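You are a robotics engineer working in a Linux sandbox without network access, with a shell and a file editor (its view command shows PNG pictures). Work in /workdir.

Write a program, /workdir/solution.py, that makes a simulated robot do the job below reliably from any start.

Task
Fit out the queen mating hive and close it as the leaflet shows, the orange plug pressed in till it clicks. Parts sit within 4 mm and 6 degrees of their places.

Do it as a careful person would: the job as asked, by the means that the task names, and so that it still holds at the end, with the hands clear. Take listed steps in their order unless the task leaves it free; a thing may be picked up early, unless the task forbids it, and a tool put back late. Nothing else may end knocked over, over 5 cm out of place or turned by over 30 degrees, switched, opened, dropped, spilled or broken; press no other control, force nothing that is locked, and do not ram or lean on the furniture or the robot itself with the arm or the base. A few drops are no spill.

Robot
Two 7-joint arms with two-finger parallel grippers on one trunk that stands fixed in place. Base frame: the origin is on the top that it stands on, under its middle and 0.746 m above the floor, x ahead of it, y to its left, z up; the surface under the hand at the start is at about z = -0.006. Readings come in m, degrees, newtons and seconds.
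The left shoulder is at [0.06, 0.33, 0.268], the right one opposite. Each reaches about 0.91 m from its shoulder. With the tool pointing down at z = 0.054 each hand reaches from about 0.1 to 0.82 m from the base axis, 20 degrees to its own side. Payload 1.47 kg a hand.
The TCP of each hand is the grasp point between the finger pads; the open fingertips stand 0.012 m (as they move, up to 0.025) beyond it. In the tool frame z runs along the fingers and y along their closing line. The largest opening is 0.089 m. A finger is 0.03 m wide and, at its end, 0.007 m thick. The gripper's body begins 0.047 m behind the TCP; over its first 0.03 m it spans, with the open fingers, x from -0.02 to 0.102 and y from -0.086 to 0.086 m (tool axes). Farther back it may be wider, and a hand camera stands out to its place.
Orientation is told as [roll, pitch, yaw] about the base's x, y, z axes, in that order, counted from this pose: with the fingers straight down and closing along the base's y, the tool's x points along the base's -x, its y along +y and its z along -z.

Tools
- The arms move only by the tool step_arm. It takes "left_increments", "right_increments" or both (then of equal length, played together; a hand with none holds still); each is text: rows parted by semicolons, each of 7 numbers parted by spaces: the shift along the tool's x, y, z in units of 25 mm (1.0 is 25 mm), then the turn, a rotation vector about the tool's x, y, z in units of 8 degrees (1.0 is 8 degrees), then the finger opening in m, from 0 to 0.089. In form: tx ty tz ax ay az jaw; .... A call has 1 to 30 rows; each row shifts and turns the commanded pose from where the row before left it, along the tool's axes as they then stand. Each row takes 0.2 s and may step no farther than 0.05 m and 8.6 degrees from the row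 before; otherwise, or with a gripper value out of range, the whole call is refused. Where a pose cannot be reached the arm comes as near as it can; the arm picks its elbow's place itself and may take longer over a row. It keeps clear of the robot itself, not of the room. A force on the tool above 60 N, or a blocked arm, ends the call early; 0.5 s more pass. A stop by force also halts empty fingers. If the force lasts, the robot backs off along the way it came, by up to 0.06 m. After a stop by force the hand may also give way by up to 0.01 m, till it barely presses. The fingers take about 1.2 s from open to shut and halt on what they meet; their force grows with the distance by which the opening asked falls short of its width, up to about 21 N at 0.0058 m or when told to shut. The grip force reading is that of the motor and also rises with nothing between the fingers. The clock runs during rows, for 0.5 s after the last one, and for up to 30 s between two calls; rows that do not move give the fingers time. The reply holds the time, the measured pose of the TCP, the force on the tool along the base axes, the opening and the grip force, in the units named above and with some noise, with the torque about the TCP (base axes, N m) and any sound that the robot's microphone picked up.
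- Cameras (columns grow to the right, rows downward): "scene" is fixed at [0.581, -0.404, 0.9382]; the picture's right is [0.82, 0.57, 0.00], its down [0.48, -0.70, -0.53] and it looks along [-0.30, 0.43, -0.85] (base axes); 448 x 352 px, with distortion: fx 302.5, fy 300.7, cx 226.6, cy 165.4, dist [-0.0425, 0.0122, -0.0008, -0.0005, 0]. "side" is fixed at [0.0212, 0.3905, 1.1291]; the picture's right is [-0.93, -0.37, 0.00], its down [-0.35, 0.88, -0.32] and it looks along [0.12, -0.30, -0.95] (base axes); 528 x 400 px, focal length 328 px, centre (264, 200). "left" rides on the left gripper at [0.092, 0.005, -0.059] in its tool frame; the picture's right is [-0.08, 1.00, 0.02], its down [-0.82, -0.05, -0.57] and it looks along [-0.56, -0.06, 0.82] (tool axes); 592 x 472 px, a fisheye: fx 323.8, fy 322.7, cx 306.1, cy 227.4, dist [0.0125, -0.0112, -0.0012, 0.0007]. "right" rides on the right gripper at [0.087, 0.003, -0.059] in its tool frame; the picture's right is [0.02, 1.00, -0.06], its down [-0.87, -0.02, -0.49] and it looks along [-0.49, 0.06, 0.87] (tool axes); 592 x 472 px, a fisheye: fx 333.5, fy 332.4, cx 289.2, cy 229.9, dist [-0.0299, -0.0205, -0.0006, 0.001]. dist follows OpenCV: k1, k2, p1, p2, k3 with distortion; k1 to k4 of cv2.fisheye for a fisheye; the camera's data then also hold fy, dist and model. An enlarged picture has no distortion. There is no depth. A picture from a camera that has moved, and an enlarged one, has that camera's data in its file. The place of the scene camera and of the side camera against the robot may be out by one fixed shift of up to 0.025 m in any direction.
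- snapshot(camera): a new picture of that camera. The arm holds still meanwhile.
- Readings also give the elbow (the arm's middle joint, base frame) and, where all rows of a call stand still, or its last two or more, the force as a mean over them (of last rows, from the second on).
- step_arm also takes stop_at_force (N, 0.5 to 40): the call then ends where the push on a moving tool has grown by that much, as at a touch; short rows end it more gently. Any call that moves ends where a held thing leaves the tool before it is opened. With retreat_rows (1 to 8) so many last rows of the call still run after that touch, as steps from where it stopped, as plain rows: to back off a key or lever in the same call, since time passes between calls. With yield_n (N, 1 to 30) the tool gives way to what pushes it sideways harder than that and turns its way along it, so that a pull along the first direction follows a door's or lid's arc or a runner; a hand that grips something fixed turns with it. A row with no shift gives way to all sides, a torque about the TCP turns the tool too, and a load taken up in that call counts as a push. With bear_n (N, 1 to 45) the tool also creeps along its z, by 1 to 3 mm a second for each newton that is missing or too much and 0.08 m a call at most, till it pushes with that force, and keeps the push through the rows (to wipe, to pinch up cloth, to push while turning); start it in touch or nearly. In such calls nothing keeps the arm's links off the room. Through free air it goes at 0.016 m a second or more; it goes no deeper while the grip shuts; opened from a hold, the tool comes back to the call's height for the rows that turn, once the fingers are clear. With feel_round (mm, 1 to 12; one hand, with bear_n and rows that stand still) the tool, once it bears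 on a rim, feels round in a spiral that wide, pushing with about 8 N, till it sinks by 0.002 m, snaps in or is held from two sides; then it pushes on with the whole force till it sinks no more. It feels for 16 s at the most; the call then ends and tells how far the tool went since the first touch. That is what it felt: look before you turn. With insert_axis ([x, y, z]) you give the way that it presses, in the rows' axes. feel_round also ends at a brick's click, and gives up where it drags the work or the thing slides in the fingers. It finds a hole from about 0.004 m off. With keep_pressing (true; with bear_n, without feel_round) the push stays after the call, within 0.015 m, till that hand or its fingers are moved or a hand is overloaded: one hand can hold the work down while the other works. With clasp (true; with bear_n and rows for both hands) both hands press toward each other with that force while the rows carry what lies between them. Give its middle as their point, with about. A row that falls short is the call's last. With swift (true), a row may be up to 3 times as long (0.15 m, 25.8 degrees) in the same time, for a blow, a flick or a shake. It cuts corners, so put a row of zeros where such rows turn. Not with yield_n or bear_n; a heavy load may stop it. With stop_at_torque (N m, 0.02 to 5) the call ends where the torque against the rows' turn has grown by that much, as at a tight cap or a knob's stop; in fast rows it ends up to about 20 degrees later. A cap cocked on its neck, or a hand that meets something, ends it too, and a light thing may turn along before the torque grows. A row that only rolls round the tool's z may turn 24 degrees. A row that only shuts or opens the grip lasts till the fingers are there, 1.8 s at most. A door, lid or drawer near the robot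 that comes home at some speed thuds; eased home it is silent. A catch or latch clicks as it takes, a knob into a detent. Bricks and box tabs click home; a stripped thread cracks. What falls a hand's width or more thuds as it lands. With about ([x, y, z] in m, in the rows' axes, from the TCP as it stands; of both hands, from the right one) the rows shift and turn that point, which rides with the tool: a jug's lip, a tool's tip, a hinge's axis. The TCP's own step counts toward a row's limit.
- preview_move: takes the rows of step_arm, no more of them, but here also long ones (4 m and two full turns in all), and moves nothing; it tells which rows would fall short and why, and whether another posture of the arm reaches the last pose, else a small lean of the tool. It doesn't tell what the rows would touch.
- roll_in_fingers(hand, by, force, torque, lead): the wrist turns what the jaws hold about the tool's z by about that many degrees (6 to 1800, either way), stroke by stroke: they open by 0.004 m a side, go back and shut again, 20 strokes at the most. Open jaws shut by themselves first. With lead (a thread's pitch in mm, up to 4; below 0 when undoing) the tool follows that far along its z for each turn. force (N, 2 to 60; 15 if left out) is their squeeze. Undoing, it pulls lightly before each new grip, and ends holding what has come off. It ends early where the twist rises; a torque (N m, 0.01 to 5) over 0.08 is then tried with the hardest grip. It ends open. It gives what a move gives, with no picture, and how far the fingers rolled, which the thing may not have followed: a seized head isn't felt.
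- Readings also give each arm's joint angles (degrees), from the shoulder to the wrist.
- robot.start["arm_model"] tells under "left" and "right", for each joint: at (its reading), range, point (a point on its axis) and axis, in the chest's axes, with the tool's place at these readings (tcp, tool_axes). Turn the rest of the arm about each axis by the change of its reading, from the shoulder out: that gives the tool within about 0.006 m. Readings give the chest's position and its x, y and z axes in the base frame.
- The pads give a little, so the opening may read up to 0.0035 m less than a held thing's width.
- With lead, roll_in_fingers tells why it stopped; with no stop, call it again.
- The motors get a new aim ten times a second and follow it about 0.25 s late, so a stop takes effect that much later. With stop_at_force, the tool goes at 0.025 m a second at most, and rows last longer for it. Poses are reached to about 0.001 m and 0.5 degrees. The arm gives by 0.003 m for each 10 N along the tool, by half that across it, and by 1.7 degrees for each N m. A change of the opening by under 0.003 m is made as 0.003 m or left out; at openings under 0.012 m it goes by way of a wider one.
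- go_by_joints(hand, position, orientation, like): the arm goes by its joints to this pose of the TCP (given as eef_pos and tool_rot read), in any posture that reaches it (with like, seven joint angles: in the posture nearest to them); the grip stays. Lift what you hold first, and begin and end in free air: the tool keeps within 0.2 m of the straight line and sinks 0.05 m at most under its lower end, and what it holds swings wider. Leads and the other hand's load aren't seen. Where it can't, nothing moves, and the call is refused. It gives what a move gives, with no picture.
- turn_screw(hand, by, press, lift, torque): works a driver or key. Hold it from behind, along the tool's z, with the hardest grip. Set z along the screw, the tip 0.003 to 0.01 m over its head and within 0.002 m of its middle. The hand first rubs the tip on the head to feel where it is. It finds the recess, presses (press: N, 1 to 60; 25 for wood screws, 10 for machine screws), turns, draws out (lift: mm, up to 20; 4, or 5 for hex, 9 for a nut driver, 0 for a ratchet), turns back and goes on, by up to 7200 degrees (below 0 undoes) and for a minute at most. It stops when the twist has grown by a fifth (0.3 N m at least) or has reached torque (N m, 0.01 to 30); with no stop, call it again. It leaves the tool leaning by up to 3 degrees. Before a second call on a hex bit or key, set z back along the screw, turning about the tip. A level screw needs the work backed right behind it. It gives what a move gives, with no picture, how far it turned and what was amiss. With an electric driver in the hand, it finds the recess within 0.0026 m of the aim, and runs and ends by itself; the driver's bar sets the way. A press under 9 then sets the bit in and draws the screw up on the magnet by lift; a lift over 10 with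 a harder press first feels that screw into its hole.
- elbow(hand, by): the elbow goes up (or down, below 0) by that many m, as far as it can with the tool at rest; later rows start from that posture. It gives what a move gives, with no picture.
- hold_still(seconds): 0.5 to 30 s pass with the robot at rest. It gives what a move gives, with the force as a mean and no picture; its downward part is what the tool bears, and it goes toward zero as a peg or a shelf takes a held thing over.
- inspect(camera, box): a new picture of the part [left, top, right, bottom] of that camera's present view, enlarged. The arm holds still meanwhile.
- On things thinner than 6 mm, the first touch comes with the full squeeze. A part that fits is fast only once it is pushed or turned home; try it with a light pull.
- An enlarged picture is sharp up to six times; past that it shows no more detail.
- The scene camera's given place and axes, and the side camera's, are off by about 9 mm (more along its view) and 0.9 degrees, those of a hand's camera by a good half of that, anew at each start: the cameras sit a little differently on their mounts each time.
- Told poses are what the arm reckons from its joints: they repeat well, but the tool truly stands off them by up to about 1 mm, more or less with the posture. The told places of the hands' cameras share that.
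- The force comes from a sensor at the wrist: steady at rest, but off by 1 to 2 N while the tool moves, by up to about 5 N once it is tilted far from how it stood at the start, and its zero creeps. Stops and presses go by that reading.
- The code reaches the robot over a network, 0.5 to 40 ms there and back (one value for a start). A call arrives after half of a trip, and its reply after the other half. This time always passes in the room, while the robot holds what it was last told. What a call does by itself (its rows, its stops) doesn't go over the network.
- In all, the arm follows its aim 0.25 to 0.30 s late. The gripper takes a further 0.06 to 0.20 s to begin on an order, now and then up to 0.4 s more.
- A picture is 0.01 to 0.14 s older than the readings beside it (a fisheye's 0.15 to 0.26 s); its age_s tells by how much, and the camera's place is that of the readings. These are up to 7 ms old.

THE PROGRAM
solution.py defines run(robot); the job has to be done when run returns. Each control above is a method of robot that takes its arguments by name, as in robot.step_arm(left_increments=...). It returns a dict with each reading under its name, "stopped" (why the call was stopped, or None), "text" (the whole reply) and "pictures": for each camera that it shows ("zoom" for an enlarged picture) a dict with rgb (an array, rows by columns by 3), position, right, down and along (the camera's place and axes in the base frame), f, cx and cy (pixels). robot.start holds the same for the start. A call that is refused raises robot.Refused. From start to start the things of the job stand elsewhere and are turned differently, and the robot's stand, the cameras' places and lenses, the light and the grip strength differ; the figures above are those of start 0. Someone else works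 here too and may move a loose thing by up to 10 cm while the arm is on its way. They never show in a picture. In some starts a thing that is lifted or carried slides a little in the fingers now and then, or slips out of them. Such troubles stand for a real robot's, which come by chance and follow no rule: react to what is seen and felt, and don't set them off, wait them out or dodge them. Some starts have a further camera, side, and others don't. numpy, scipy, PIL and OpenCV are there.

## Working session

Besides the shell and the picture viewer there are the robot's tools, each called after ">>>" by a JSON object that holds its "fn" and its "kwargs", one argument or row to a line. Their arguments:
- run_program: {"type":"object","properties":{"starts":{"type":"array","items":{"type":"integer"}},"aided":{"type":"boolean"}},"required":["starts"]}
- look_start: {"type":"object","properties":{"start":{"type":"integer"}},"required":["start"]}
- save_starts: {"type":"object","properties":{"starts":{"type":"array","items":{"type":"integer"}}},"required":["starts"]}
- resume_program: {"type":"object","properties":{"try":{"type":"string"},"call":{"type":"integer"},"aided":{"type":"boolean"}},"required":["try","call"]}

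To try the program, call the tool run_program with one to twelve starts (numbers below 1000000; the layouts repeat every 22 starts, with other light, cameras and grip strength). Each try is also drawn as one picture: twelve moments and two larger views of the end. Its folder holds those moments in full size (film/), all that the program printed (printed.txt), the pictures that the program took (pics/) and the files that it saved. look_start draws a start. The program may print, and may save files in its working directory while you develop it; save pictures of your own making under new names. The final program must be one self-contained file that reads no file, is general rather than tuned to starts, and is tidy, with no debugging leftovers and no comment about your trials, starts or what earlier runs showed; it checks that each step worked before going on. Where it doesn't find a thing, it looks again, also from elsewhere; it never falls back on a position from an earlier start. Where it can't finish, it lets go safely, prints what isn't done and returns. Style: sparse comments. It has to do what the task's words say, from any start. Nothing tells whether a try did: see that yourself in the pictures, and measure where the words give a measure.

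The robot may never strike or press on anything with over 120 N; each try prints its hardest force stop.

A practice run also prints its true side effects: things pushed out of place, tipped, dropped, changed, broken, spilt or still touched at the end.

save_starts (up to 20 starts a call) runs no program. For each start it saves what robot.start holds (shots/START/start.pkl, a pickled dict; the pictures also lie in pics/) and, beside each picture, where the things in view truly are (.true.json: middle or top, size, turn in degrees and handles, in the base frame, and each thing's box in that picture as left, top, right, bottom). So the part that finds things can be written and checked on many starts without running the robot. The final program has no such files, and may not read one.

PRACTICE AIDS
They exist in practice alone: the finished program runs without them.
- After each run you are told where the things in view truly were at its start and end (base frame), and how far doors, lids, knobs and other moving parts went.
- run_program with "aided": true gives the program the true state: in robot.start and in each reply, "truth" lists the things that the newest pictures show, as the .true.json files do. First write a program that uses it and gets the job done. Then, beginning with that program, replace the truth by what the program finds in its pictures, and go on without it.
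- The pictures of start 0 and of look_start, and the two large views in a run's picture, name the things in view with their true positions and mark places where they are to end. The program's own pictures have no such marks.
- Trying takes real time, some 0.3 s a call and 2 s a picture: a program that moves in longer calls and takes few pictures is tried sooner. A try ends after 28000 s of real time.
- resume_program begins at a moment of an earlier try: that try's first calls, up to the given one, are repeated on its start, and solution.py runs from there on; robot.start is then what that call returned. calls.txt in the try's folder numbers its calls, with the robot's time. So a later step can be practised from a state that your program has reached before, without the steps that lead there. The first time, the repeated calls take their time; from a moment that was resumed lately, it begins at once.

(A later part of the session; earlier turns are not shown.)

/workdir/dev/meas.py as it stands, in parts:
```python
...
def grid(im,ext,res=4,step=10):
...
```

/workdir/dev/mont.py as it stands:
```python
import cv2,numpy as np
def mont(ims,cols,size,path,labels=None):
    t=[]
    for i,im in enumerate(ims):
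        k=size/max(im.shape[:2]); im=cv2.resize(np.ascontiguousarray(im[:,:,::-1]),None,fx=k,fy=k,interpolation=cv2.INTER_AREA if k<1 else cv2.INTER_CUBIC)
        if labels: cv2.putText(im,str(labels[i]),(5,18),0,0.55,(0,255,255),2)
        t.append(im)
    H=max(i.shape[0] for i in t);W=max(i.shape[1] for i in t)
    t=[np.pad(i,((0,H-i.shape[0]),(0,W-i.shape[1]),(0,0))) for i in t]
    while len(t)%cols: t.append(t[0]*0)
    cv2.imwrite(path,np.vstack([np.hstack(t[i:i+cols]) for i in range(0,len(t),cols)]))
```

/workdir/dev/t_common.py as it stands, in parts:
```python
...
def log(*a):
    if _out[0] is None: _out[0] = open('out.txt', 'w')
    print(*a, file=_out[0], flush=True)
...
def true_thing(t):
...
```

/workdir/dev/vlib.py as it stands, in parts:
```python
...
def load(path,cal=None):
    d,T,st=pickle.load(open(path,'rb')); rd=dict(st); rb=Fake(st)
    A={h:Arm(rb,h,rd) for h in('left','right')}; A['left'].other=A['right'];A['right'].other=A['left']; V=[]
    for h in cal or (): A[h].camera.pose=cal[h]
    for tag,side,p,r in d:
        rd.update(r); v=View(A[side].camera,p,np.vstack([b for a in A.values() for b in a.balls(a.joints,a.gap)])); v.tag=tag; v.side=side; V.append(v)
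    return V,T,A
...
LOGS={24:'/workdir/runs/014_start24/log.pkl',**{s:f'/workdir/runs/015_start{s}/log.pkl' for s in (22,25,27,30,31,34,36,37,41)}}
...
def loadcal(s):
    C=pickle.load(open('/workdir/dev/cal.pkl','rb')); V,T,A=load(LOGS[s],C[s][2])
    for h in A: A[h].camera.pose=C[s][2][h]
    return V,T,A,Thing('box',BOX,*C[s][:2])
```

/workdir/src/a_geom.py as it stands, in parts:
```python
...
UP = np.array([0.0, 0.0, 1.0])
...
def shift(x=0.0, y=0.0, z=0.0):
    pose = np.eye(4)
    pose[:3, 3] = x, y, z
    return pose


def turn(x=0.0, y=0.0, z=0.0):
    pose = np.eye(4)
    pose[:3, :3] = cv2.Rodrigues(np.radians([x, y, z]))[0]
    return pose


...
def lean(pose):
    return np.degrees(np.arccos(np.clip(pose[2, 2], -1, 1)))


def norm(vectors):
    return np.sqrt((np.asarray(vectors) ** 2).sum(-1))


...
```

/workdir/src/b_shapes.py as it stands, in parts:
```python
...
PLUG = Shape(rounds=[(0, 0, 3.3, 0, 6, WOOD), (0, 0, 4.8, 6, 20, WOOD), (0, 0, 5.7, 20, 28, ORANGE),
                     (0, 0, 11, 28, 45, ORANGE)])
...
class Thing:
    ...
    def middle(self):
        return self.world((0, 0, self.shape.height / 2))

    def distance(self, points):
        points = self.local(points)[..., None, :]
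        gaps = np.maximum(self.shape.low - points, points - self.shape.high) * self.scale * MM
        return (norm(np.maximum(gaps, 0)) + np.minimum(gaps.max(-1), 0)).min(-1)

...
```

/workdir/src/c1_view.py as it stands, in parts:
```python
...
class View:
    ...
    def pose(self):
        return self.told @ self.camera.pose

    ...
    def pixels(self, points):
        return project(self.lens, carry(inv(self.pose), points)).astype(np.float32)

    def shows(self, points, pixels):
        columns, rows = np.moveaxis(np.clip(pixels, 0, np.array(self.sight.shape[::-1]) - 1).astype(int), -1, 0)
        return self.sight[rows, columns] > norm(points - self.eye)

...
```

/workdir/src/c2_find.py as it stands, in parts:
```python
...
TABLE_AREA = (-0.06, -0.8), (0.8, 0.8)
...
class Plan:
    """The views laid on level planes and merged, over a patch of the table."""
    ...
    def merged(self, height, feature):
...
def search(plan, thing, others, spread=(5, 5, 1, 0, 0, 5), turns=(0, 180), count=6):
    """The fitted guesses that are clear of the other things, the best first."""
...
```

```bash
cd /workdir && cat src/d_arm.py; cat build.sh; cat dev/t_common.py; cat dev/v8.py; cat dev/vlib.py
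```

```text
# ---------------------------------------------------------------- arms

UPPER_ARM = np.array([0.0525, 0.0, 0.293])
FOREARM = np.array([-0.0775, 0.0, 0.3425])
HAND = np.array([-0.076, 0.0, 0.2469])
FLANGE = np.diag([-1.0, -1.0, 1.0])
WIDEST = 0.089


def hinge(axis, angle):
    i, j = (axis + 1) % 3, (axis + 2) % 3
    matrix = np.zeros(np.shape(angle) + (3, 3))
    matrix[..., axis, axis] = 1
    matrix[..., i, i] = matrix[..., j, j] = np.cos(angle)
    matrix[..., j, i] = np.sin(angle)
    matrix[..., i, j] = -np.sin(angle)
    return matrix


def fingertip(gap):
    """How far the fingertips stand beyond the TCP."""
    return np.sqrt(0.055 ** 2 - (gap / 2 - 0.009) ** 2) - 0.030


def gripper_balls(gap):
    tip, half = fingertip(gap) / MM, gap / 2 / MM
    side = [(x, half + 3.5, tip - z, 3.5) for x in (-11.5, 0, 11.5) for z in (3.5, 15, 30)]
    side += [(0, half + 7, tip - 17, 7), (0, half + 8, tip - 42, 10), (0, 36 + 0.7 * half, -44, 15),
             (0, 24, -70, 27), (0, 18, -110, 34)]
    middle = [(-34, 0, -98, 24), (89, 3, -68, 24), (55, 0, -100, 12), (0, 0, -150, 42), (0, 0, -195, 45),
              (0, 0, -245, 48)]
    return np.array(side + [(x, -y, z, r) for x, y, z, r in side] + middle) * MM


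def rod(start, end, radius, count):
    return np.column_stack([np.linspace(start, end, count), np.full(count, radius)])


def ball_gap(some, others):
    return (norm(some[:, None, :3] - others[:, :3]) - some[:, None, 3] - others[:, 3]).min()


class Arm:
    def __init__(self, robot, side, readings):
        self.robot, self.side, self.readings = robot, side, readings
        model = robot.start["arm_model"][side]
        self.shoulder = np.add(model["point"][1], robot.start["chest position"])
        self.limits = np.array(model["range"])
        self.signs = np.array([-1, 1, -1, 1, -1, 1, -1]) if side == "left" else np.ones(7)
        self.jaw = min(self.gap, WIDEST)
        self.camera = Camera(robot.start["pictures"][side], self.pose)
        self.other = None
        self.load = None

    @property
    def pose(self):
        pose = shift(*self.readings[self.side + "_eef_pos"])
        pose[:3, :3] = Rotation.from_euler("xyz", self.readings[self.side + "_tool_rot"], degrees=True).as_matrix()
        return pose @ FINGERS_DOWN

    @property
    def joints(self):
        return np.array(self.readings[self.side + "_joint angles"])

    @property
    def force(self):
        return np.array(self.readings[self.side + "_contact_force"])

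    @property
    def gap(self):
        return self.readings[self.side + "_finger_gap"]

    def links(self, joints):
        q = np.radians(joints * self.signs)
        upper = hinge(2, q[0]) @ hinge(1, q[1]) @ hinge(2, q[2])
        fore = upper @ hinge(1, q[3])
        hand = fore @ hinge(2, q[4]) @ hinge(1, q[5])
        elbow = self.shoulder + upper @ UPPER_ARM
        wrist = elbow + fore @ FOREARM
        pose = shift(*wrist + hand @ HAND)
        pose[:3, :3] = hand @ hinge(2, q[6]) @ FLANGE
        return elbow, wrist - 0.23 * fore[:, 2], wrist, pose

    def postures(self, pose):
        """All joint angles that reach the pose, by a sweep of the last joint; the easiest come first."""
        q7 = np.radians(np.arange(-170, 170.1, 0.5))
        hand = pose[:3, :3] @ FLANGE @ hinge(2, -q7)
        wrist = pose[:3, 3] - self.shoulder - hand @ HAND
        bend = (norm(wrist) ** 2 - UPPER_ARM @ UPPER_ARM - FOREARM @ FOREARM) / (2 * norm(UPPER_ARM) * norm(FOREARM))
        q7, hand, wrist, bend = (a[np.abs(bend) < 0.97] for a in (q7, hand, wrist, bend))
        q4 = np.arccos(bend) + np.arctan2(*UPPER_ARM[::2]) - np.arctan2(*FOREARM[::2])
        v, w = hinge(1, -q4) @ UPPER_ARM + FOREARM, np.einsum("nji,nj->ni", hand, wrist)
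        found = []
        for wrist_way, shoulder_way in itertools.product((1, -1), repeat=2):
            with np.errstate(invalid="ignore"):
                q6 = wrist_way * np.arccos(v[:, 2] / norm(w[:, ::2])) - np.arctan2(w[:, 0], w[:, 2])
                q5 = np.arctan2(0, v[:, 0]) - np.arctan2(w[:, 1], np.cos(q6) * w[:, 0] + np.sin(q6) * w[:, 2])
                upper = shoulder_way * hand @ hinge(1, -q6) @ hinge(2, -q5) @ hinge(1, -q4)
                q2 = shoulder_way * np.arccos(shoulder_way * upper[:, 2, 2])
            q1, q3 = np.arctan2(upper[:, 1, 2], upper[:, 0, 2]), np.arctan2(upper[:, 2, 1], -upper[:, 2, 0])
            found.append(np.column_stack([q1, q2, q3, q4, q5, q6, q7]))
        found = (np.degrees(np.vstack(found)) * self.signs + 180) % 360 - 180
        room = np.minimum(found - self.limits[:, 0], self.limits[:, 1] - found).min(1)
        found = found[room > 4]
        return found[np.argsort(self.strain(found))]

    def strain(self, joints):
        room = np.minimum(joints - self.limits[:, 0], self.limits[:, 1] - joints)
        return (joints / 60) ** 2 @ [0.02, 0, 1, 0, 0.3, 0, 0] + np.exp(-room / 8).sum(-1)

    def balls(self, joints, gap):
        """The hand and the rest of the arm, each as balls (x, y, z, radius)."""
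        elbow, crook, wrist, pose = self.links(joints)
        hand = gripper_balls(gap)
        hand[:, :3] = carry(pose, hand[:, :3])
        return hand, np.vstack([rod(self.shoulder, elbow, 0.07, 5), rod(crook, wrist, 0.055, 5)])

    def own_room(self, joints, gap, load=None):
        """The least gap to the robot's own parts."""
        hand, arm = self.balls(joints, gap)
        if load is not None:
            points = carry(self.links(joints)[3], load.outline())
            hand = np.vstack([hand, np.column_stack([points, np.zeros(len(points))])])
        foot = rod(self.shoulder * [1, 1, 0], self.shoulder, 0.065, 8)
        rest = np.vstack([foot * [1, -1, 1, 1], rod((-0.02, 0, 0), (-0.08, 0, 0.6), 0.035, 12),
                          *self.other.balls(self.other.joints, self.other.gap)])
        return min(ball_gap(np.vstack([hand, arm[-1:]]), np.vstack([foot, arm[:3]])),
                   ball_gap(np.vstack([hand, arm]), rest))

    def room(self, joints, gap, things, load=None):
        """The least gap to the things."""
        balls = np.vstack(self.balls(joints, gap))
        if load is not None:
            points = carry(self.links(joints)[3], load.outline())
            balls = np.vstack([balls, np.column_stack([points, np.zeros(len(points))])])
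        return min((thing.distance(balls[:, :3]) - balls[:, 3]).min() for thing in things)

    def posture(self, pose, gap=0.03):
        options = self.postures(pose)
        for joints in options[[i for i in (0, 8, 20, 40, 80, 160) if i < len(options)]]:
            if self.own_room(joints, gap) > 0.004:
                return joints
        return None

    def call(self, control, **arguments):
        try:
            reply = getattr(self.robot, control)(**arguments)
        except self.robot.Refused as refusal:
            raise Failed(f"{control} was refused: {refusal}") from None
        self.readings.update(reply)
        return reply

    def rows(self, target, step):
        start = self.pose
        way, rotation = target[:3, 3] - start[:3, 3], rotvec(inv(start) @ target)
        count = int(max(1, np.ceil(norm(way) / step), np.ceil(norm(rotation) / 8)))
        return [" ".join(f"{value:.5f}" for value in (*way @ between(start, target, i / count)[:3, :3] / count / 0.025,
                                                      *rotation / count / 8, self.jaw)) for i in range(count)]

    def line(self, target, step=0.04, **guard):
        """Moves in a straight line; tells why it stopped early, if it did."""
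        rows = self.rows(target, step)
        for i in range(0, len(rows), 30):
            reply = self.call("step_arm", **{self.side + "_increments": "; ".join(rows[i:i + 30])}, **guard)
            if reply["stopped"]:
                return reply["stopped"]
        return None

    def rise(self, height, step=0.04, **guard):
        return self.line(shift(z=height) @ self.pose, step, **guard)

    def settle(self, target):
        for _ in range(4):
            miss = inv(self.pose) @ target
            if norm(miss[:3, 3]) < 0.35 * MM and norm(rotvec(miss)) < 0.3:
                break
            self.line(target)

    def set_jaw(self, opening):
        self.jaw = float(np.clip(opening, 0, WIDEST))
        self.line(self.pose)

    def wait(self, seconds):
        self.call("hold_still", seconds=seconds)

    def drawn_in(self, joints):
        """A high, folded posture that faces the same way as the given one."""
        pose = self.links(joints)[3]
        facing = heading(pose[:3, 3] - self.shoulder)
        return np.array([np.clip(facing, -165, 165) * self.signs[0], -22, 0, 105, 0, 97, joints[6]])

    def travel(self, goal, things):
        """Goes through free air to the goal's joint angles, by the most direct route that is clear."""
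        start = self.joints
        first, last = self.drawn_in(start), self.drawn_in(goal)

        def clearance(joints):
            return min(self.room(joints, self.gap, things, self.load), self.own_room(joints, self.gap, self.load) + 0.02)

        needed = min(0.025, clearance(start) - 0.002, clearance(goal) - 0.002)
        for route in ([start, goal], [start, first, goal], [start, last, goal], [start, first, last, goal]):
            legs = list(zip(route, route[1:]))
            if all(clearance(joints) > needed for a, b in legs
                   for joints in np.linspace(a, b, 3 + int(np.abs(b - a).max() / 6))):
                break
        else:
            raise Failed(f"the {self.side} arm has no clear way")
        for a, b in legs:
            count = 1 + int((np.abs(b - a) / [80, 60, 60, 90, 90, 90, 400]).max())
            for joints in np.linspace(a, b, count + 1)[1:]:
                pose = self.links(joints)[3]
                angles = Rotation.from_matrix((pose @ FINGERS_DOWN)[:3, :3]).as_euler("xyz", degrees=True)
                reply = self.call("go_by_joints", hand=self.side, position=pose[:3, 3].tolist(),
                                  orientation=angles.tolist(), like=joints.tolist())
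                if reply["stopped"]:
                    raise Failed(reply["stopped"])

    def park(self, things):
        goal = np.array([-55, -15, 0, 100, 0, 95, np.clip(self.joints[6], -150, 150)])
        if np.abs(goal - self.joints).max() > 10:
            self.travel(goal, things)

    def vantage(self, target, distance, yaw, tilt, things):
        """Joint angles that show the target to the camera, from as near to the asked side as the arm reaches."""
        facing = heading(target - self.shoulder)
        aim = carry(self.camera.mount, unit(np.array([0, -0.2, 1])) * distance)
        for slant, swing in itertools.product((0, 15, -15, 30, 45), (0, -25, 25, -50, 50)):
            pose = (shift(*target) @ turn(z=facing) @ turn(y=-slant) @ turn(z=yaw + swing) @ turn(y=tilt)
                    @ FINGERS_DOWN @ shift(*-aim))
            joints = self.posture(pose, self.gap)
            if joints is not None and self.strain(joints) < 2 and self.room(joints, self.gap, things) > 0.03:
                return joints
        return None
#!/bin/bash
# usage: build.sh [dev tails...]
cd /workdir
python3 - "$@" <<'PY'
import sys,glob
parts=[open(f).read().strip('\n') for f in sorted(glob.glob('src/*.py'))]+[open('dev/'+f+'.py').read() for f in sys.argv[1:]]
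open('solution.py','w').write('\n\n\n'.join(parts)+'\n')
PY
python3 -c "import solution"
import pickle, time
np.set_printoptions(suppress=True, linewidth=200, precision=2)
_out = [None]
def log(*a):
    if _out[0] is None: _out[0] = open('out.txt', 'w')
    print(*a, file=_out[0], flush=True)
SHAPES = {'blue hive box': BOX, 'comb frame': FRAME, 'cork float': FLOAT, 'crown board': CROWN, 'hive roof': ROOF, 'narrow feeder lid': LID,
          'orange queen cell plug': PLUG, 'plug block': BLOCK, 'white syrup feeder': FEEDER, 'wire queen excluder': EXCLUDER}
def true_thing(t):
    size = np.array(t['size']) / MM
    pose = shift(*t['centre'][:2], t['foot_top_z'][0]) @ turn(z=t['yaw'])
    if t['name'] == 'frame stand': return Thing(t['name'], STAND, pose, size / [274, 154, 100])
    if t['name'] not in SHAPES:
        y = np.linspace(-size[1] / 2, size[1] / 2, 7)
        return Thing(t['name'], Shape([(-size[0] / 2, size[0] / 2, y[i], y[i + 1], 0, size[2] * (i + 1) / 6, WHITE) for i in range(6)]), pose)
    shape = SHAPES[t['name']]; nominal = shape.high.max(0) - shape.low.min(0); s = size.max() / nominal.max()
    if shape is BOX: pose = pose @ shift(y=0.015 * s)
    return Thing(t['name'], shape, pose, s)
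from vlib import *
for s in [int(a) for a in sys.argv[1:]] or LOGS:
    V,T,A,box=loadcal(s); S=[v for v in V if v.tag=='survey']; z=box.pose[2,3]; sc=box.scale; known=[box]; t0=time.time()
    def rep(name,found,n=1):
        tt=[t for t in T if name in t['name']]
        e=[min(norm(f.middle[:2]-t['centre'][:2]) for t in tt)*1000 for f in found]
        print(name,' '.join('%.2f/%.0f'%(f.score,d) for f,d in zip(found[:n+1],e)),end=' | '); known.extend(found[:n])
    coarse=Plan(S,*TABLE_AREA,.004)
    rep('roof',search(coarse,Thing('roof',ROOF,shift(z=z),sc),known,count=3))
    rep('leaf',search(coarse,Thing('l',LEAFLET,shift(z=z+.136)@turn(x=60),1),known,(15,40,8,0,0,3,6,6),(-120,-60),count=8))
    known.append(Thing('e',EASEL,shift(z=z-known[-1].pose[2,3])@known[-1].pose@turn(x=-60),known[-1].scale[0]))
    rep('stand',search(coarse,Thing('s',STAND,shift(z=z),1),known,(12,12,0,0,0,4,5,5,5),count=8))
    fine=Plan(S,*TABLE_AREA,.002)
    for name,shape,n in(('crown',CROWN,1),('lid',LID,1),('syrup',FEEDER,1),('float',FLOAT,2),('block',BLOCK,1)):
        rep(name,search(fine,Thing(name,shape,shift(z=z),sc),known),n)
    print(s,'%.0fs'%(time.time()-t0))
import sys,pickle,time
sys.path[:0]=['/workdir','/workdir/dev']
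from solution import *
from mont import mont
np.set_printoptions(suppress=True,linewidth=200,precision=2)
class Fake:
    def __init__(s,st): s.start=st
def load(path,cal=None):
    d,T,st=pickle.load(open(path,'rb')); rd=dict(st); rb=Fake(st)
    A={h:Arm(rb,h,rd) for h in('left','right')}; A['left'].other=A['right'];A['right'].other=A['left']; V=[]
    for h in cal or (): A[h].camera.pose=cal[h]
    for tag,side,p,r in d:
        rd.update(r); v=View(A[side].camera,p,np.vstack([b for a in A.values() for b in a.balls(a.joints,a.gap)])); v.tag=tag; v.side=side; V.append(v)
    return V,T,A
def draw(v,things,k=2,mask=True,crop=None):
    im=v.lens['rgb'].copy()
    if mask: m=v.sight<8; im[m]=im[m]*0.7+np.array([0,0,70])
    im=cv2.resize(im,None,fx=k,fy=k,interpolation=cv2.INTER_CUBIC)
    for i,t in enumerate(things):
        p,_=t.edges(v.eye,[o for o in things if o is not t]); u=v.pixels(p); u=u[v.shows(p,u)]
        for q in u: cv2.circle(im,(int(round((q[0]+.5)*k-.5)),int(round((q[1]+.5)*k-.5))),1 if crop is not None else 2,[(255,0,255),(0,255,0),(0,0,255),(0,255,255)][i%4],-1)
    if crop is not None:
        u=v.pixels(crop.outline())*k; c=(u.min(0)+u.max(0))/2; w=int((u.max(0)-u.min(0)).max()*1.3)+20; im=cv2.getRectSubPix(im,(min(w,1400),)*2,(float(c[0]),float(c[1])))
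    return im
LOGS={24:'/workdir/runs/014_start24/log.pkl',**{s:f'/workdir/runs/015_start{s}/log.pkl' for s in (22,25,27,30,31,34,36,37,41)}}
SC=np.array([1.0206,1.0551,0.9505,1.0853,0.9686,1.0369,1.0728,0.9429,1.0493,0.957,0.9522,1.0112,1.0135,1.0853,1.0499,0.9649,1.0653,1.0627,1.0389,1.0811,0.9895,1.0389])/1.0038
def edge_stats(pairs,sym=(0,1),reach=1.5,minn=150):
    import collections
    G=collections.defaultdict(list)
    for t,v,others in pairs:
        e=v.edges_near(t,others,reach*MM)
        if e is None: continue
        p,n,size,off,st=e; m=st*np.exp(-.5*(off/(reach*MM))**2); k=m.argmax(1); r=np.arange(len(k)); off=off[r,k]/MM; m=m[r,k]
        L=t.local(p); n=n@t.pose[:3,:3]; cr=t.shape.creases
        from scipy.spatial import cKDTree
        d,j=cKDTree(cr[:,:3]).query(L)
        for i in np.where(d<1e-3)[0]:
            a=np.abs(cr[j[i],3:]); 
            if a.max()<.9999: continue
            a=a.argmax(); q=L[i].copy(); nn=n[i].copy()
            for b in sym:
                if q[b]<0: q[b]*=-1; nn[b]*=-1
            G[(a,*np.round(np.delete(q,a),1).tolist())].append((*np.delete(nn,a),off[i],m[i]))
    for k in sorted(G):
        g=np.array(G[k])
        if len(g)<minn: continue
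        x=np.zeros(2)
        for it in range(8):
            w=g[:,3]/(1+((g[:,2]-g[:,:2]@x)/.4)**2); x=np.linalg.solve((g[:,:2].T*w)@g[:,:2]+np.eye(2)*w.sum()*.01,(g[:,:2].T*w)@g[:,2])
        print('xyz'[k[0]],k[1:],'n',len(g),'d',x,'str %.2f'%g[:,3].mean(),'res %.2f'%(1.5*np.median(np.abs(g[:,2]-g[:,:2]@x))))
def loadcal(s):
    C=pickle.load(open('/workdir/dev/cal.pkl','rb')); V,T,A=load(LOGS[s],C[s][2])
    for h in A: A[h].camera.pose=C[s][2][h]
    return V,T,A,Thing('box',BOX,*C[s][:2])
```

```bash
cd /workdir; cat dev/t_pull.py; ls runs shots view | head -120 | tr '\n' ' '
```

```text
def run(robot):
    rd = dict(robot.start); L, R = Arm(robot, 'left', rd), Arm(robot, 'right', rd); L.other, R.other = R, L
    seen = {}
    def note(T):
        for t in T: seen[(t['name'], tuple(np.round(t['centre'], 2)))] = t
    note(robot.start['truth']); data = []
    def shot(a, tag, target=None, radius=0):
        a.wait(0.5)
        if target is None: r = robot.snapshot(camera=a.side)
        else:
            p = carry(inv(a.pose @ a.camera.mount), target); c = project(a.camera.lens, p); w = np.arctan(radius / norm(p)) * a.camera.lens['f']
            r = robot.inspect(camera=a.side, box=[int(v) for v in (*np.maximum(c - w, 0), *np.minimum(c + w, a.camera.size - 1))])
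        note(r['truth']); data.append((tag, a.side, list(r['pictures'].values())[0], {k: v for k, v in rd.items() if k not in ('pictures', 'truth', 'text')}))
    rough = [Thing('table', Shape(slab(2000, 2000, -100, 140, WOOD) + [(600, 2000, -2000, 2000, 0, 290, WOOD)]), np.eye(4))]
    for a in sorted((L, R), key=lambda a: -a.pose[1, 3] * np.sign(a.shoulder[1])): a.park(rough)
    box = true_thing([t for t in robot.start['truth'] if 'box' in t['name']][0])
    for a in (L, R):
        sg = -np.sign(a.shoulder[1])
        for az, rad in ((-60, .26), (-18, .46), (22, .5), (58, .3)):
            tgt = a.shoulder * [1, 1, 0] + turn(z=az * sg)[:3, 0] * rad
            q = a.vantage(tgt, 0.55, 180, 20, rough)
            if q is None: log('no survey', az); continue
            a.travel(q, rough); shot(a, 'survey')
        things = [true_thing(t) for t in seen.values()]
        for yaw, tilt, dist in ((20, 30, .3), (100, 0, .36), (180, 45, .28), (180, -10, .26), (270, 18, .24)):
            tgt = box.world([0, 0, 110]); q = a.vantage(tgt, dist, yaw, tilt, things)
            if q is None: log('no view', a.side, yaw, tilt); continue
            try: a.travel(q, things)
            except Failed as f: log(f); continue
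            log(a.side, yaw, tilt, np.round(q), np.abs(q - a.joints).max()); shot(a, 'box', tgt, 0.17)
        a.park(things)
    pickle.dump((data, list(seen.values()), {k: v for k, v in robot.start.items()}), open('log.pkl', 'wb')); log('survey done', rd['clock'])
    things = [true_thing(t) for t in seen.values()]
    get = lambda n: [t for t in things if n in t.name]
    stand = get('stand')[0]; table = Thing('table', Shape(slab(2000, 2000, -100, 0, WOOD)), shift(z=stand.pose[2, 3])); things.append(table)
    yaw0 = heading(stand.pose[:3, 0])
    def report(part, say=True):
        r = robot.snapshot(camera='right'); T = r['truth']; st = [t for t in T if 'stand' in t['name']][0]
        e = min([t for t in T if t['name'] == part.name], key=lambda t: norm(t['centre'][:2] - part.pose[:2, 3]))
        if say: log('  t %.0f stand' % rd['clock'], st['centre'], st['yaw'], st['tilt'], 'part', e['centre'], 'rel', (e['yaw'] - st['yaw'] + 90) % 180 - 90, e['tilt'],
            'depth %.1f' % ((e['foot_top_z'][1] - R.pose[2, 3] + fingertip(R.gap)) * 1000), 'gap %.1f' % (R.gap * 1000), 'F', R.force, 'H', L.force)
        return e, st
    def search(part, w):
        half = stand.shape.high.max(0); X, Y, Hh = half
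        spots = [(sx * (X - 6), y) for sx in (1, -1) for y in np.linspace(-60, 60, 7)] + [(x, sy * 0.81 * Y) for sy in (1, -1) for x in np.linspace(22 - X, X - 22, 11)]
        edges = lambda p: np.concatenate([half[:2] - p[:2], half[:2] + p[:2]])
        leans = [turn(z=az) @ turn(y=t) @ turn(z=r) @ FINGERS_DOWN for t in (0, 25, 45, 60) for az in range(0, 360, 30) for r in ((0, 180) if t else (0,))]
        hb = gripper_balls(0); grips = []
        for a in (90, -90):
            for y in (0, 32, -32):
                g = part.at(0, y, part.shape.height) @ turn(z=a) @ FINGERS_DOWN @ shift(z=0.022 - fingertip(w)); q = R.posture(g)
                if q is None or R.strain(q) > 0.8: continue
                P = stand.local(g[:3, 3])
                for s in spots: grips.append((min(((35 * edges(np.array(s)) + 5 * edges(np.zeros(2))) / edges(P)).min(), 22), a, y, s, g, q))
        grips.sort(key=lambda c: -c[0] - 0.01 * norm(np.array(c[3]) - stand.local(c[4][:3, 3])[:2]))
        rest = [t for t in things if t is not stand and t is not part and t.distance(stand.pose[:3, 3]) < 0.45]; keep = dict(rd)
        for P, a, y, s, g, q in grips:
            rd['right_joint angles'] = q; rd['right_finger_gap'] = w
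            pb = R.balls(q, w + .01)[0]; pb = np.vstack([pb + [0, 0, z, 0] for z in (0, .03, .06, .09)]); best = None
            p = stand.world([*s, Hh])
            for Rm in leans:
                b = hb.copy(); b[:, :3] = carry(Rm, hb[:, :3]); tips = b[b[:, 3] < 0.004]; low = tips[tips[:, 2] < tips[:, 2].min() + 1e-4].mean(0)
                T = shift(*p - low[:3] + UP * low[3]) @ Rm; b[:, :3] += T[:3, 3]
                if norm(b[-1, :3] - L.shoulder) > 0.72: continue
                c = ball_gap(b, pb)
                if c < 0.015: continue
                c2 = min((t.distance(b[:, :3]) - b[:, 3]).min() for t in rest + [part])
                if c2 < 0.005: continue
                ql = L.posture(T, 0)
                if ql is None: continue
                c = min(c, L.own_room(ql, 0)); c2 = min(c2, L.room(ql, 0, rest))
                if c < 0.015 or c2 < 0.005: continue
                sc = L.strain(ql) + lean(T @ FINGERS_DOWN) / 40 - 50 * min(c, 0.03) - 50 * min(c2, .02)
                if best is None or sc < best[0]: best = (sc, T, g, P, (a, y, s, lean(T @ FINGERS_DOWN), c, c2))
            if best: break
        rd.update(keep); return best
    def pull(part, two):
        w = part.shape.high[0, 0] * 2 * part.scale * MM
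        best = search(part, w); _, T, g, P, info = best; log(part.name, P, info)
        if not two: g = part.at(0, 0, part.shape.height) @ turn(z=info[0]) @ FINGERS_DOWN @ shift(z=0.022 - fingertip(w))
        R.set_jaw(w + 0.012); R.travel(R.posture(shift(z=0.1) @ g), things); R.line(shift(z=0.03) @ g); R.settle(shift(z=0.03) @ g); log(R.line(g, stop_at_force=6))
        zero = R.force[2]; R.set_jaw(0); R.wait(0.5); grip = rd['right_grip_force']; gap0 = R.gap
        if two:
            back = shift(z=0.02) @ T @ shift(z=-0.07)
            L.set_jaw(0); L.travel(L.posture(back, 0), things); L.line(shift(z=0.008) @ T); L.settle(shift(z=0.008) @ T); hz = L.force[2]
            log(L.line(shift(z=-0.01) @ T, stop_at_force=4), (L.pose - T)[:3, 3] * 1000)
        t0 = last = rd['clock']; H = 35 * min(1, 0.75 * grip / (0.9 * P)); P = min(0.75 * grip, 0.9 * P); free = 0; lift = 0; n = 0; zl = R.pose[2, 3]; log('grip', grip, 'P', P, 'H', H)
        while rd['clock'] - t0 < 1100:
            if two and L.force[2] - hz < min(H - 4, 12 + 1.5 * (zero - R.force[2])):
                L.rise(-0.002); L.wait(0.5)
                if L.pose[2, 3] < T[2, 3] - 0.01: log('holder slid off'); break
                continue
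            F = zero - R.force[2]
            if F < P - 1 and lift < 0.002:
                why = R.rise(min(0.002, (P + 1 - F) / 2300)); R.wait(0.5)
                if why: log('why', why, R.gap); break
            else: R.wait(4)
            if rd['clock'] - t0 < 25: log('     ', R.force, R.pose[2, 3] * 1000, L.force)
            if rd['clock'] - last > (30 if two else 8) or R.pose[2, 3] > zl + 0.003:
                last = rd['clock']; zl = R.pose[2, 3]; n += 1; e, st = report(part); lift = st['centre'][2] - stand.world([0, 0, stand.shape.height / 2])[2]
                if e['foot_top_z'][0] > st['foot_top_z'][1] + 0.003: free = 1; break
                off = (st['yaw'] - yaw0 + 90) % 180 - 90
                if abs(off) >= 2 and not two: R.line(about(e['centre'], turn(z=-off)) @ R.pose); log('turned back', off); last -= 6
                depth = e['foot_top_z'][1] - R.pose[2, 3] + fingertip(R.gap)
                if depth < 0.013 and zero - R.force[2] > 3:
                    R.rise(-(zero - R.force[2]) / 2300); R.set_jaw(w + 0.008); R.rise(depth - 0.022); zero = R.force[2]; R.set_jaw(0); log('regrip zero', zero); zl = R.pose[2, 3]
        report(part); log('took', rd['clock'] - t0)
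        if not free: R.rise(-(zero - R.force[2]) / 2500); R.set_jaw(w + 0.012)
        if two: L.rise(0.025); L.line(back); L.park(things)
        R.rise(0.06); report(part); things.remove(part)
        return free
    e = get('excl')[0]; inter = 112 * e.scale - 0.727 * 2 * stand.shape.high[0, 1]; log('inter', inter)
    try:
        if inter > 8:
            if pull(e, False):
                g = min((box.at(60, 0, 260) @ turn(z=a) @ FINGERS_DOWN for a in (90, -90)), key=lambda g: 9 if R.posture(g) is None else R.strain(R.posture(g)))
                R.travel(R.posture(g), things); R.rise(-0.11, stop_at_force=5); R.set_jaw(0.02); R.rise(0.1)
                pull(min(get('comb'), key=lambda t: norm(t.pose[:3, 3] - e.pose[:3, 3])), True)
        elif inter > 0: pull(e, True)
    except Exception as f:
        import traceback; log(traceback.format_exc())
runs: 003_start0 004_start0 005_start0 006_start0 007_start0 008_start0 008_start13 008_start19 009_start0 009_start19 010_start3 010_start5 011_start0 011_start1 011_start16 011_start19 011_start3 011_start5 012_start0 012_start1 012_start11 012_start13 012_start14 012_start17 012_start5 012_start6 013_start0 013_start1 013_start13 013_start14 013_start16 013_start19 013_start3 013_start8 014_start24 015_start22 015_start25 015_start27 015_start30 015_start31 015_start34 015_start36 015_start37 015_start41 016_start30 016_start36 016_start41 017_start36 017_start41  shots: 0 1 10 11 12 13 14 15 16 17 18 19 2 20 21 22 23 24 25 26 27 28 29 3 30 31 32 33 34 35 36 37 38 39 4 5 6 7 8 9  view: a.jpg a.png b.jpg b.png c.jpg lay0.png lay1.png 
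```

```bash
cd /workdir
df -h . | tail -1; du -sh runs; ls runs/015_start22 runs/015_start22/pics | head -24 | tr '\n' ' '; echo; cat dev/truth.py; cat dev/v10.py; python3 dev/v10.py | cut -c1-170; python3 - <<'EOF'
import pickle
d,T,st=pickle.load(open('/workdir/runs/015_start22/log.pkl','rb'))
for t in T:
    if any(k in t['name'] for k in('plug','box','leaf')): print(t)
print(sorted(set(t['name'] for t in T)))
EOF
```

```text
/dev/vda        252G  2.7G   79G   4% /
1.1G	runs
runs/015_start22: calls.txt film film.png log.pkl out.txt pics printed.txt solution.py  runs/015_start22/pics: 000_left.json 000_left.png 000_right.json 000_right.png 000_scene.json 000_scene.png 000_side.json 000_side.png 009_left.json 009_left.png 014_left.json 014_left.png 017_left.json 
import json,glob,pickle,os
def things(s):
    out={}
    for f in sorted(glob.glob(f'/workdir/shots/{s}/pics/*.true.json')):
        for t in json.load(open(f))['things']:
            out[(t['name'],tuple(t['centre']))]=t
    return [out[k] for k in sorted(out)]
def start(s): return pickle.load(open(f'/workdir/shots/{s}/start.pkl','rb'))
from vlib import *
from truth import things
for s in range(22):
    T=things(s); st=true_thing([t for t in T if 'stand' in t['name']][0]); W=st.scale[1]*154
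    P=sorted([true_thing(t) for t in T if 'comb' in t['name'] or 'excl' in t['name']],key=lambda p:st.local(p.middle)[0])
    print(s,'ex %.1f fr %.1f'%(112*SC[s]-.727*W,104*SC[s]-.727*W),'end %.0f'%(125.5*st.scale[0]),' '.join('%s(%.0f,%.0f,%.0f,%.0f°)'%(p.name[0],*(carry(inv(st.at(z=100)),p.world([0,0,p.shape.height]))*1000),(heading((inv(st.pose)@p.pose)[:3,0])+90)%180-90) for p in P))
0 ex 2.6 fr -5.5 end 127 w(-95,-0,15,0°) c(-48,-0,15,0°) c(1,0,15,0°) c(51,1,15,0°) c(101,1,15,13°)
1 ex 5.8 fr -2.6 end 127 w(-96,1,15,0°) c(-49,0,16,-1°) c(1,0,16,-13°) c(51,1,16,0°) c(100,0,16,-9°)
2 ex -7.4 fr -14.9 end 126 w(-114,2,7,-5°) c(-49,-0,7,17°) c(1,-0,7,0°) c(50,0,7,4°) c(99,0,7,0°)
3 ex 9.9 fr 1.2 end 127 w(-96,0,23,0°) c(-50,-0,22,0°) c(0,1,22,0°) c(51,1,22,0°) c(100,1,22,0°)
4 ex -3.2 fr -10.9 end 128 w(-96,-0,7,0°) c(-49,-0,7,0°) c(1,0,7,15°) c(51,0,7,0°) c(102,1,7,11°)
5 ex 1.6 fr -6.7 end 129 w(-97,0,10,0°) c(-49,-0,10,0°) c(1,-0,10,0°) c(52,0,10,0°) c(102,-1,10,0°)
6 ex 5.6 fr -3.0 end 121 w(-91,-0,19,0°) c(-46,0,16,0°) c(1,0,16,0°) c(49,-0,16,0°) c(96,-1,16,3°)
7 ex -5.3 fr -12.8 end 129 w(-97,-0,7,0°) c(-50,0,7,8°) c(9,1,7,-2°) c(57,0,7,3°) c(111,-1,7,7°)
8 ex 3.7 fr -4.7 end 123 w(-92,-0,16,0°) c(-47,-0,15,2°) c(1,-0,15,0°) c(49,-1,15,0°) c(105,-2,15,5°)
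9 ex -6.6 fr -14.3 end 125 w(-94,-1,6,0°) c(-48,-1,7,0°) c(1,-0,7,0°) c(50,-0,7,12°) c(99,0,7,0°)
10 ex -4.3 fr -11.9 end 126 w(-95,-1,7,0°) c(-54,2,6,-1°) c(1,-1,6,9°) c(50,0,6,0°) c(100,0,6,17°)
11 ex 2.3 fr -5.7 end 121 w(-91,-1,9,0°) c(-46,-1,9,0°) c(1,0,9,0°) c(49,-0,9,0°) c(96,-0,9,0°)
12 ex 1.9 fr -6.2 end 127 w(-96,1,11,0°) c(-49,-0,11,0°) c(1,-0,11,0°) c(51,0,11,0°) c(101,-1,11,0°)
13 ex 7.0 fr -1.7 end 129 w(-98,1,19,0°) c(-49,1,17,6°) c(1,0,17,-1°) c(41,0,17,-1°) c(83,1,17,-5°)
14 ex 8.8 fr 0.5 end 129 w(-97,0,16,0°) c(-50,1,15,0°) c(-14,1,15,0°) c(52,0,15,0°) c(102,-0,15,0°)
15 ex -0.7 fr -8.4 end 130 w(-98,0,7,0°) c(-50,-0,7,-15°) c(1,0,7,0°) c(51,0,7,0°) c(103,0,7,0°)
16 ex 11.3 fr 2.8 end 125 w(-94,1,15,0°) c(-49,1,16,0°) c(1,1,16,0°) c(50,0,16,0°) c(98,-0,16,0°)
17 ex 10.2 fr 1.8 end 125 w(-95,-0,16,0°) c(-48,0,17,0°) c(1,-0,17,0°) c(49,-0,17,0°) c(99,-0,17,0°)
18 ex 0.3 fr -8.0 end 125 w(-94,1,15,0°) c(-48,0,8,0°) c(1,0,8,0°) c(50,-0,8,0°) c(99,-0,8,0°)
19 ex 11.6 fr 3.0 end 125 w(-93,-1,19,0°) c(-48,-1,18,0°) c(1,0,18,0°) c(50,0,18,0°) c(99,0,18,0°)
20 ex -2.3 fr -10.2 end 122 w(-92,1,6,0°) c(-47,0,6,0°) c(0,0,6,0°) c(48,-0,6,-6°) c(96,-0,6,-17°)
21 ex 4.0 fr -4.3 end 121 w(-91,-1,13,0°) c(-56,-1,16,4°) c(1,3,13,0°) c(48,1,16,1°) c(96,2,13,0°)
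{'name': 'blue hive box', 'centre': [0.348, 0.046, 0.057], 'size': [0.265, 0.18, 0.126], 'yaw': -175.0, 'tilt': 0, 'foot_top_z': [-0.006, 0.12]}
{'name': 'orange queen cell plug', 'centre': [0.389, 0.203, 0.005], 'size': [0.022, 0.022, 0.046], 'yaw': -162.0, 'tilt': 91, 'foot_top_z': [-0.008, 0.019]}
{'name': 'plug block', 'centre': [0.285, 0.185, 0.012], 'size': [0.041, 0.041, 0.037], 'yaw': -98.0, 'tilt': 0, 'foot_top_z': [-0.006, 0.031]}
{'name': 'leaflet', 'centre': [0.665, -0.087, 0.131], 'size': [0.433, 0.199, 0.274], 'yaw': -91.0, 'tilt': 0, 'foot_top_z': [-0.006, 0.268]}
['blue hive box', 'comb frame', 'cork float', 'crown board', 'frame stand', 'hive roof', 'leaflet', 'narrow feeder lid', 'orange queen cell plug', 'plug block', 'white syrup feeder', 'wire queen excluder']
```

```bash
cd /workdir && ./build.sh t_common && cat > dev/v11.py <<'EOF'
from vlib import *
ims=[]
for s in LOGS:
    V,T,A,box=loadcal(s); S=[v for v in V if v.tag=='survey']; z=box.pose[2,3]
    t=[t for t in T if 'orange' in t['name']][0]
    P=Plan(S,*TABLE_AREA,.003)
    def orange(tone): return ((tone[...,0]-np.maximum(tone[...,1],tone[...,2]))/(tone[...,0]+60))[...,None]
    o=cv2.GaussianBlur(P.merged(z+.014,orange),(0,0),1.5); o2=o-ndimage.grey_opening(o,13)
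    rgb=P.merged(z+.014,lambda t:t)
    pk=np.argwhere(o2==ndimage.maximum_filter(o2,11)); pk=sorted(pk,key=lambda p:-o2[tuple(p)])[:4]
    print(s,' | '.join('%.2f %.2f d%.0f %s'%(o2[tuple(p)],o[tuple(p)],1000*norm(P.grid[tuple(p)][:2]-t['centre'][:2]),rgb[tuple(p)].astype(int)) for p in pk[:3]))
    c=np.array(t['centre']); v=min((v for v in S if v.shows(c,v.pixels(c))),key=lambda v:norm(v.eye-c)); u=v.pixels(c)
    ims.append(cv2.resize(cv2.getRectSubPix(v.lens['rgb'],(100,100),(float(u[0]),float(u[1]))),(240,240)))
cv2.imwrite('view/a.jpg',np.vstack([np.hstack(ims[:5]),np.hstack(ims[5:])])[...,::-1])
EOF
python3 dev/v11.py
```

```text
24 0.23 0.51 d11 [323 111 -39] | 0.23 0.06 d817 [121  99  18] | 0.22 0.29 d240 [124  64  -7]
22 0.27 0.18 d658 [143  97  41] | 0.27 0.22 d640 [148  96  31] | 0.26 0.14 d679 [164 115  46]
25 0.33 0.57 d13 [280  78 -41] | 0.24 0.10 d838 [96 70 32] | 0.24 0.08 d758 [163 140  93]
27 0.29 0.21 d552 [274 187  74] | 0.26 0.38 d1073 [149  73  34] | 0.23 0.65 d12 [348  65 -77]
30 0.28 0.19 d254 [203 138  51] | 0.26 0.23 d255 [199 129  44] | 0.21 0.61 d14 [295  65 -63]
31 0.36 0.07 d313 [243 193 108] | 0.33 0.19 d394 [240 178  97] | 0.25 0.50 d961 [180  56  26]
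34 0.40 0.17 d644 [122  89  40] | 0.35 0.13 d628 [136  99  41] | 0.35 0.14 d630 [124  88  39]
36 0.35 0.19 d594 [225 158  65] | 0.27 0.60 d14 [313  74 -54] | 0.25 0.41 d299 [171  70 -23]
37 0.28 0.31 d293 [171  93   5] | 0.27 0.15 d308 [244 183 120] | 0.27 0.50 d10 [265  89 -39]
41 0.46 0.04 d402 [172 153  90] | 0.44 -0.02 d374 [166 148  86] | 0.27 0.50 d14 [258  91 -33]
```

View /workdir/view/a.jpg

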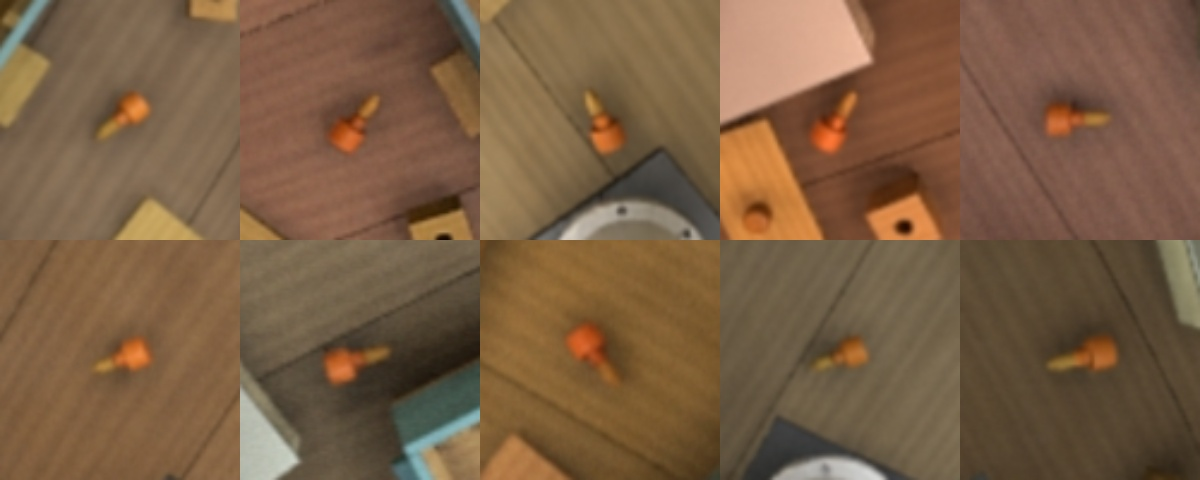

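```bash
cd /workdir && cat > dev/v11.py <<'EOF'
from vlib import *
for s in LOGS:
    V,T,A,box=loadcal(s); S=[v for v in V if v.tag=='survey']; z=box.pose[2,3]
    t=[t for t in T if 'orange' in t['name']][0]; known=[true_thing(u) for u in T if u is not t]
    P=Plan(S,*TABLE_AREA,.002); t0=time.time()
    def orange(tone): return np.maximum((tone[...,:1]-tone[...,1:2])/(np.abs(tone[...,:1])+60),0)
    o=cv2.GaussianBlur(P.merged(z+.014,orange),(0,0),2); o2=o*(o-ndimage.grey_opening(o,19))**.5
    pk=np.argwhere(o2==ndimage.maximum_filter(o2,15)); pk=sorted(pk,key=lambda p:-o2[tuple(p)])[:30]
    pk=[p for p in pk if min(k.distance(P.grid[tuple(p)]+UP*(z+.005)) for k in known)>0.003]
    print(s,' | '.join('%.2f d%.0f'%(o2[tuple(p)],1000*norm(P.grid[tuple(p)][:2]-t['centre'][:2])) for p in pk[:3]),end='  || ')
    F=sorted([f for r in (shift(z=.011)@turn(y=90),shift(z=.003)@turn(y=75)) for f in search(P,Thing('plug',PLUG,shift(z=z)@r,box.scale),known,(5,5,1,0,0,12),(0,360),8)],key=lambda f:-f.score)
    print(' '.join('%.2f/%.0f/%.0f'%(f.score,1000*norm(f.middle[:2]-t['centre'][:2]),lean(f.pose)) for f in F[:5]),t['tilt'],'%.0fs'%(time.time()-t0))
EOF
python3 dev/v11.py
```

```text
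24 0.25 d10 | 0.10 d240 | 0.10 d240  || 0.14/1/90 0.13/86/90 0.12/379/90 0.11/2/75 0.11/302/90 91 9s
22 0.30 d14 | 0.25 d1021 | 0.14 d271  || 0.23/1/90 0.18/4/75 0.14/570/75 0.11/284/90 0.10/598/90 91 10s
25 0.34 d14 | 0.08 d498 | 0.08 d537  || 0.16/3/75 0.12/7/90 0.10/540/75 0.10/128/75 0.10/550/75 91 11s
27 0.32 d13 | 0.20 d1077 | 0.19 d172  || 0.19/1/90 0.15/1/75 0.13/589/75 0.09/653/90 0.09/640/75 91 10s
30 0.29 d12 | 0.17 d526 | 0.15 d503  || 0.12/1/90 0.11/5/75 0.09/501/75 0.09/508/90 0.09/490/75 91 11s
31 0.31 d985 | 0.28 d11 | 0.26 d1016  || 0.17/1/90 0.13/1/75 0.11/289/75 0.11/553/90 0.09/545/75 91 9s
34 0.26 d20 | 0.15 d988 | 0.11 d236  || 0.25/1/90 0.20/3/75 0.15/654/90 0.12/591/75 0.11/615/90 91 11s
36 0.32 d17 | 0.14 d274 | 0.14 d276  || 0.20/3/75 0.20/1/90 0.08/583/75 0.08/556/75 0.07/583/75 91 11s
37 0.27 d9 | 0.12 d359 | 0.10 d765  || 0.16/1/90 0.14/3/75 0.10/522/90 0.09/531/90 0.09/462/90 91 9s
41 0.27 d14 | 0.17 d1239 | 0.17 d1217  || 0.25/1/90 0.17/2/75 0.10/800/75 0.09/764/90 0.08/160/90 91 11s
```

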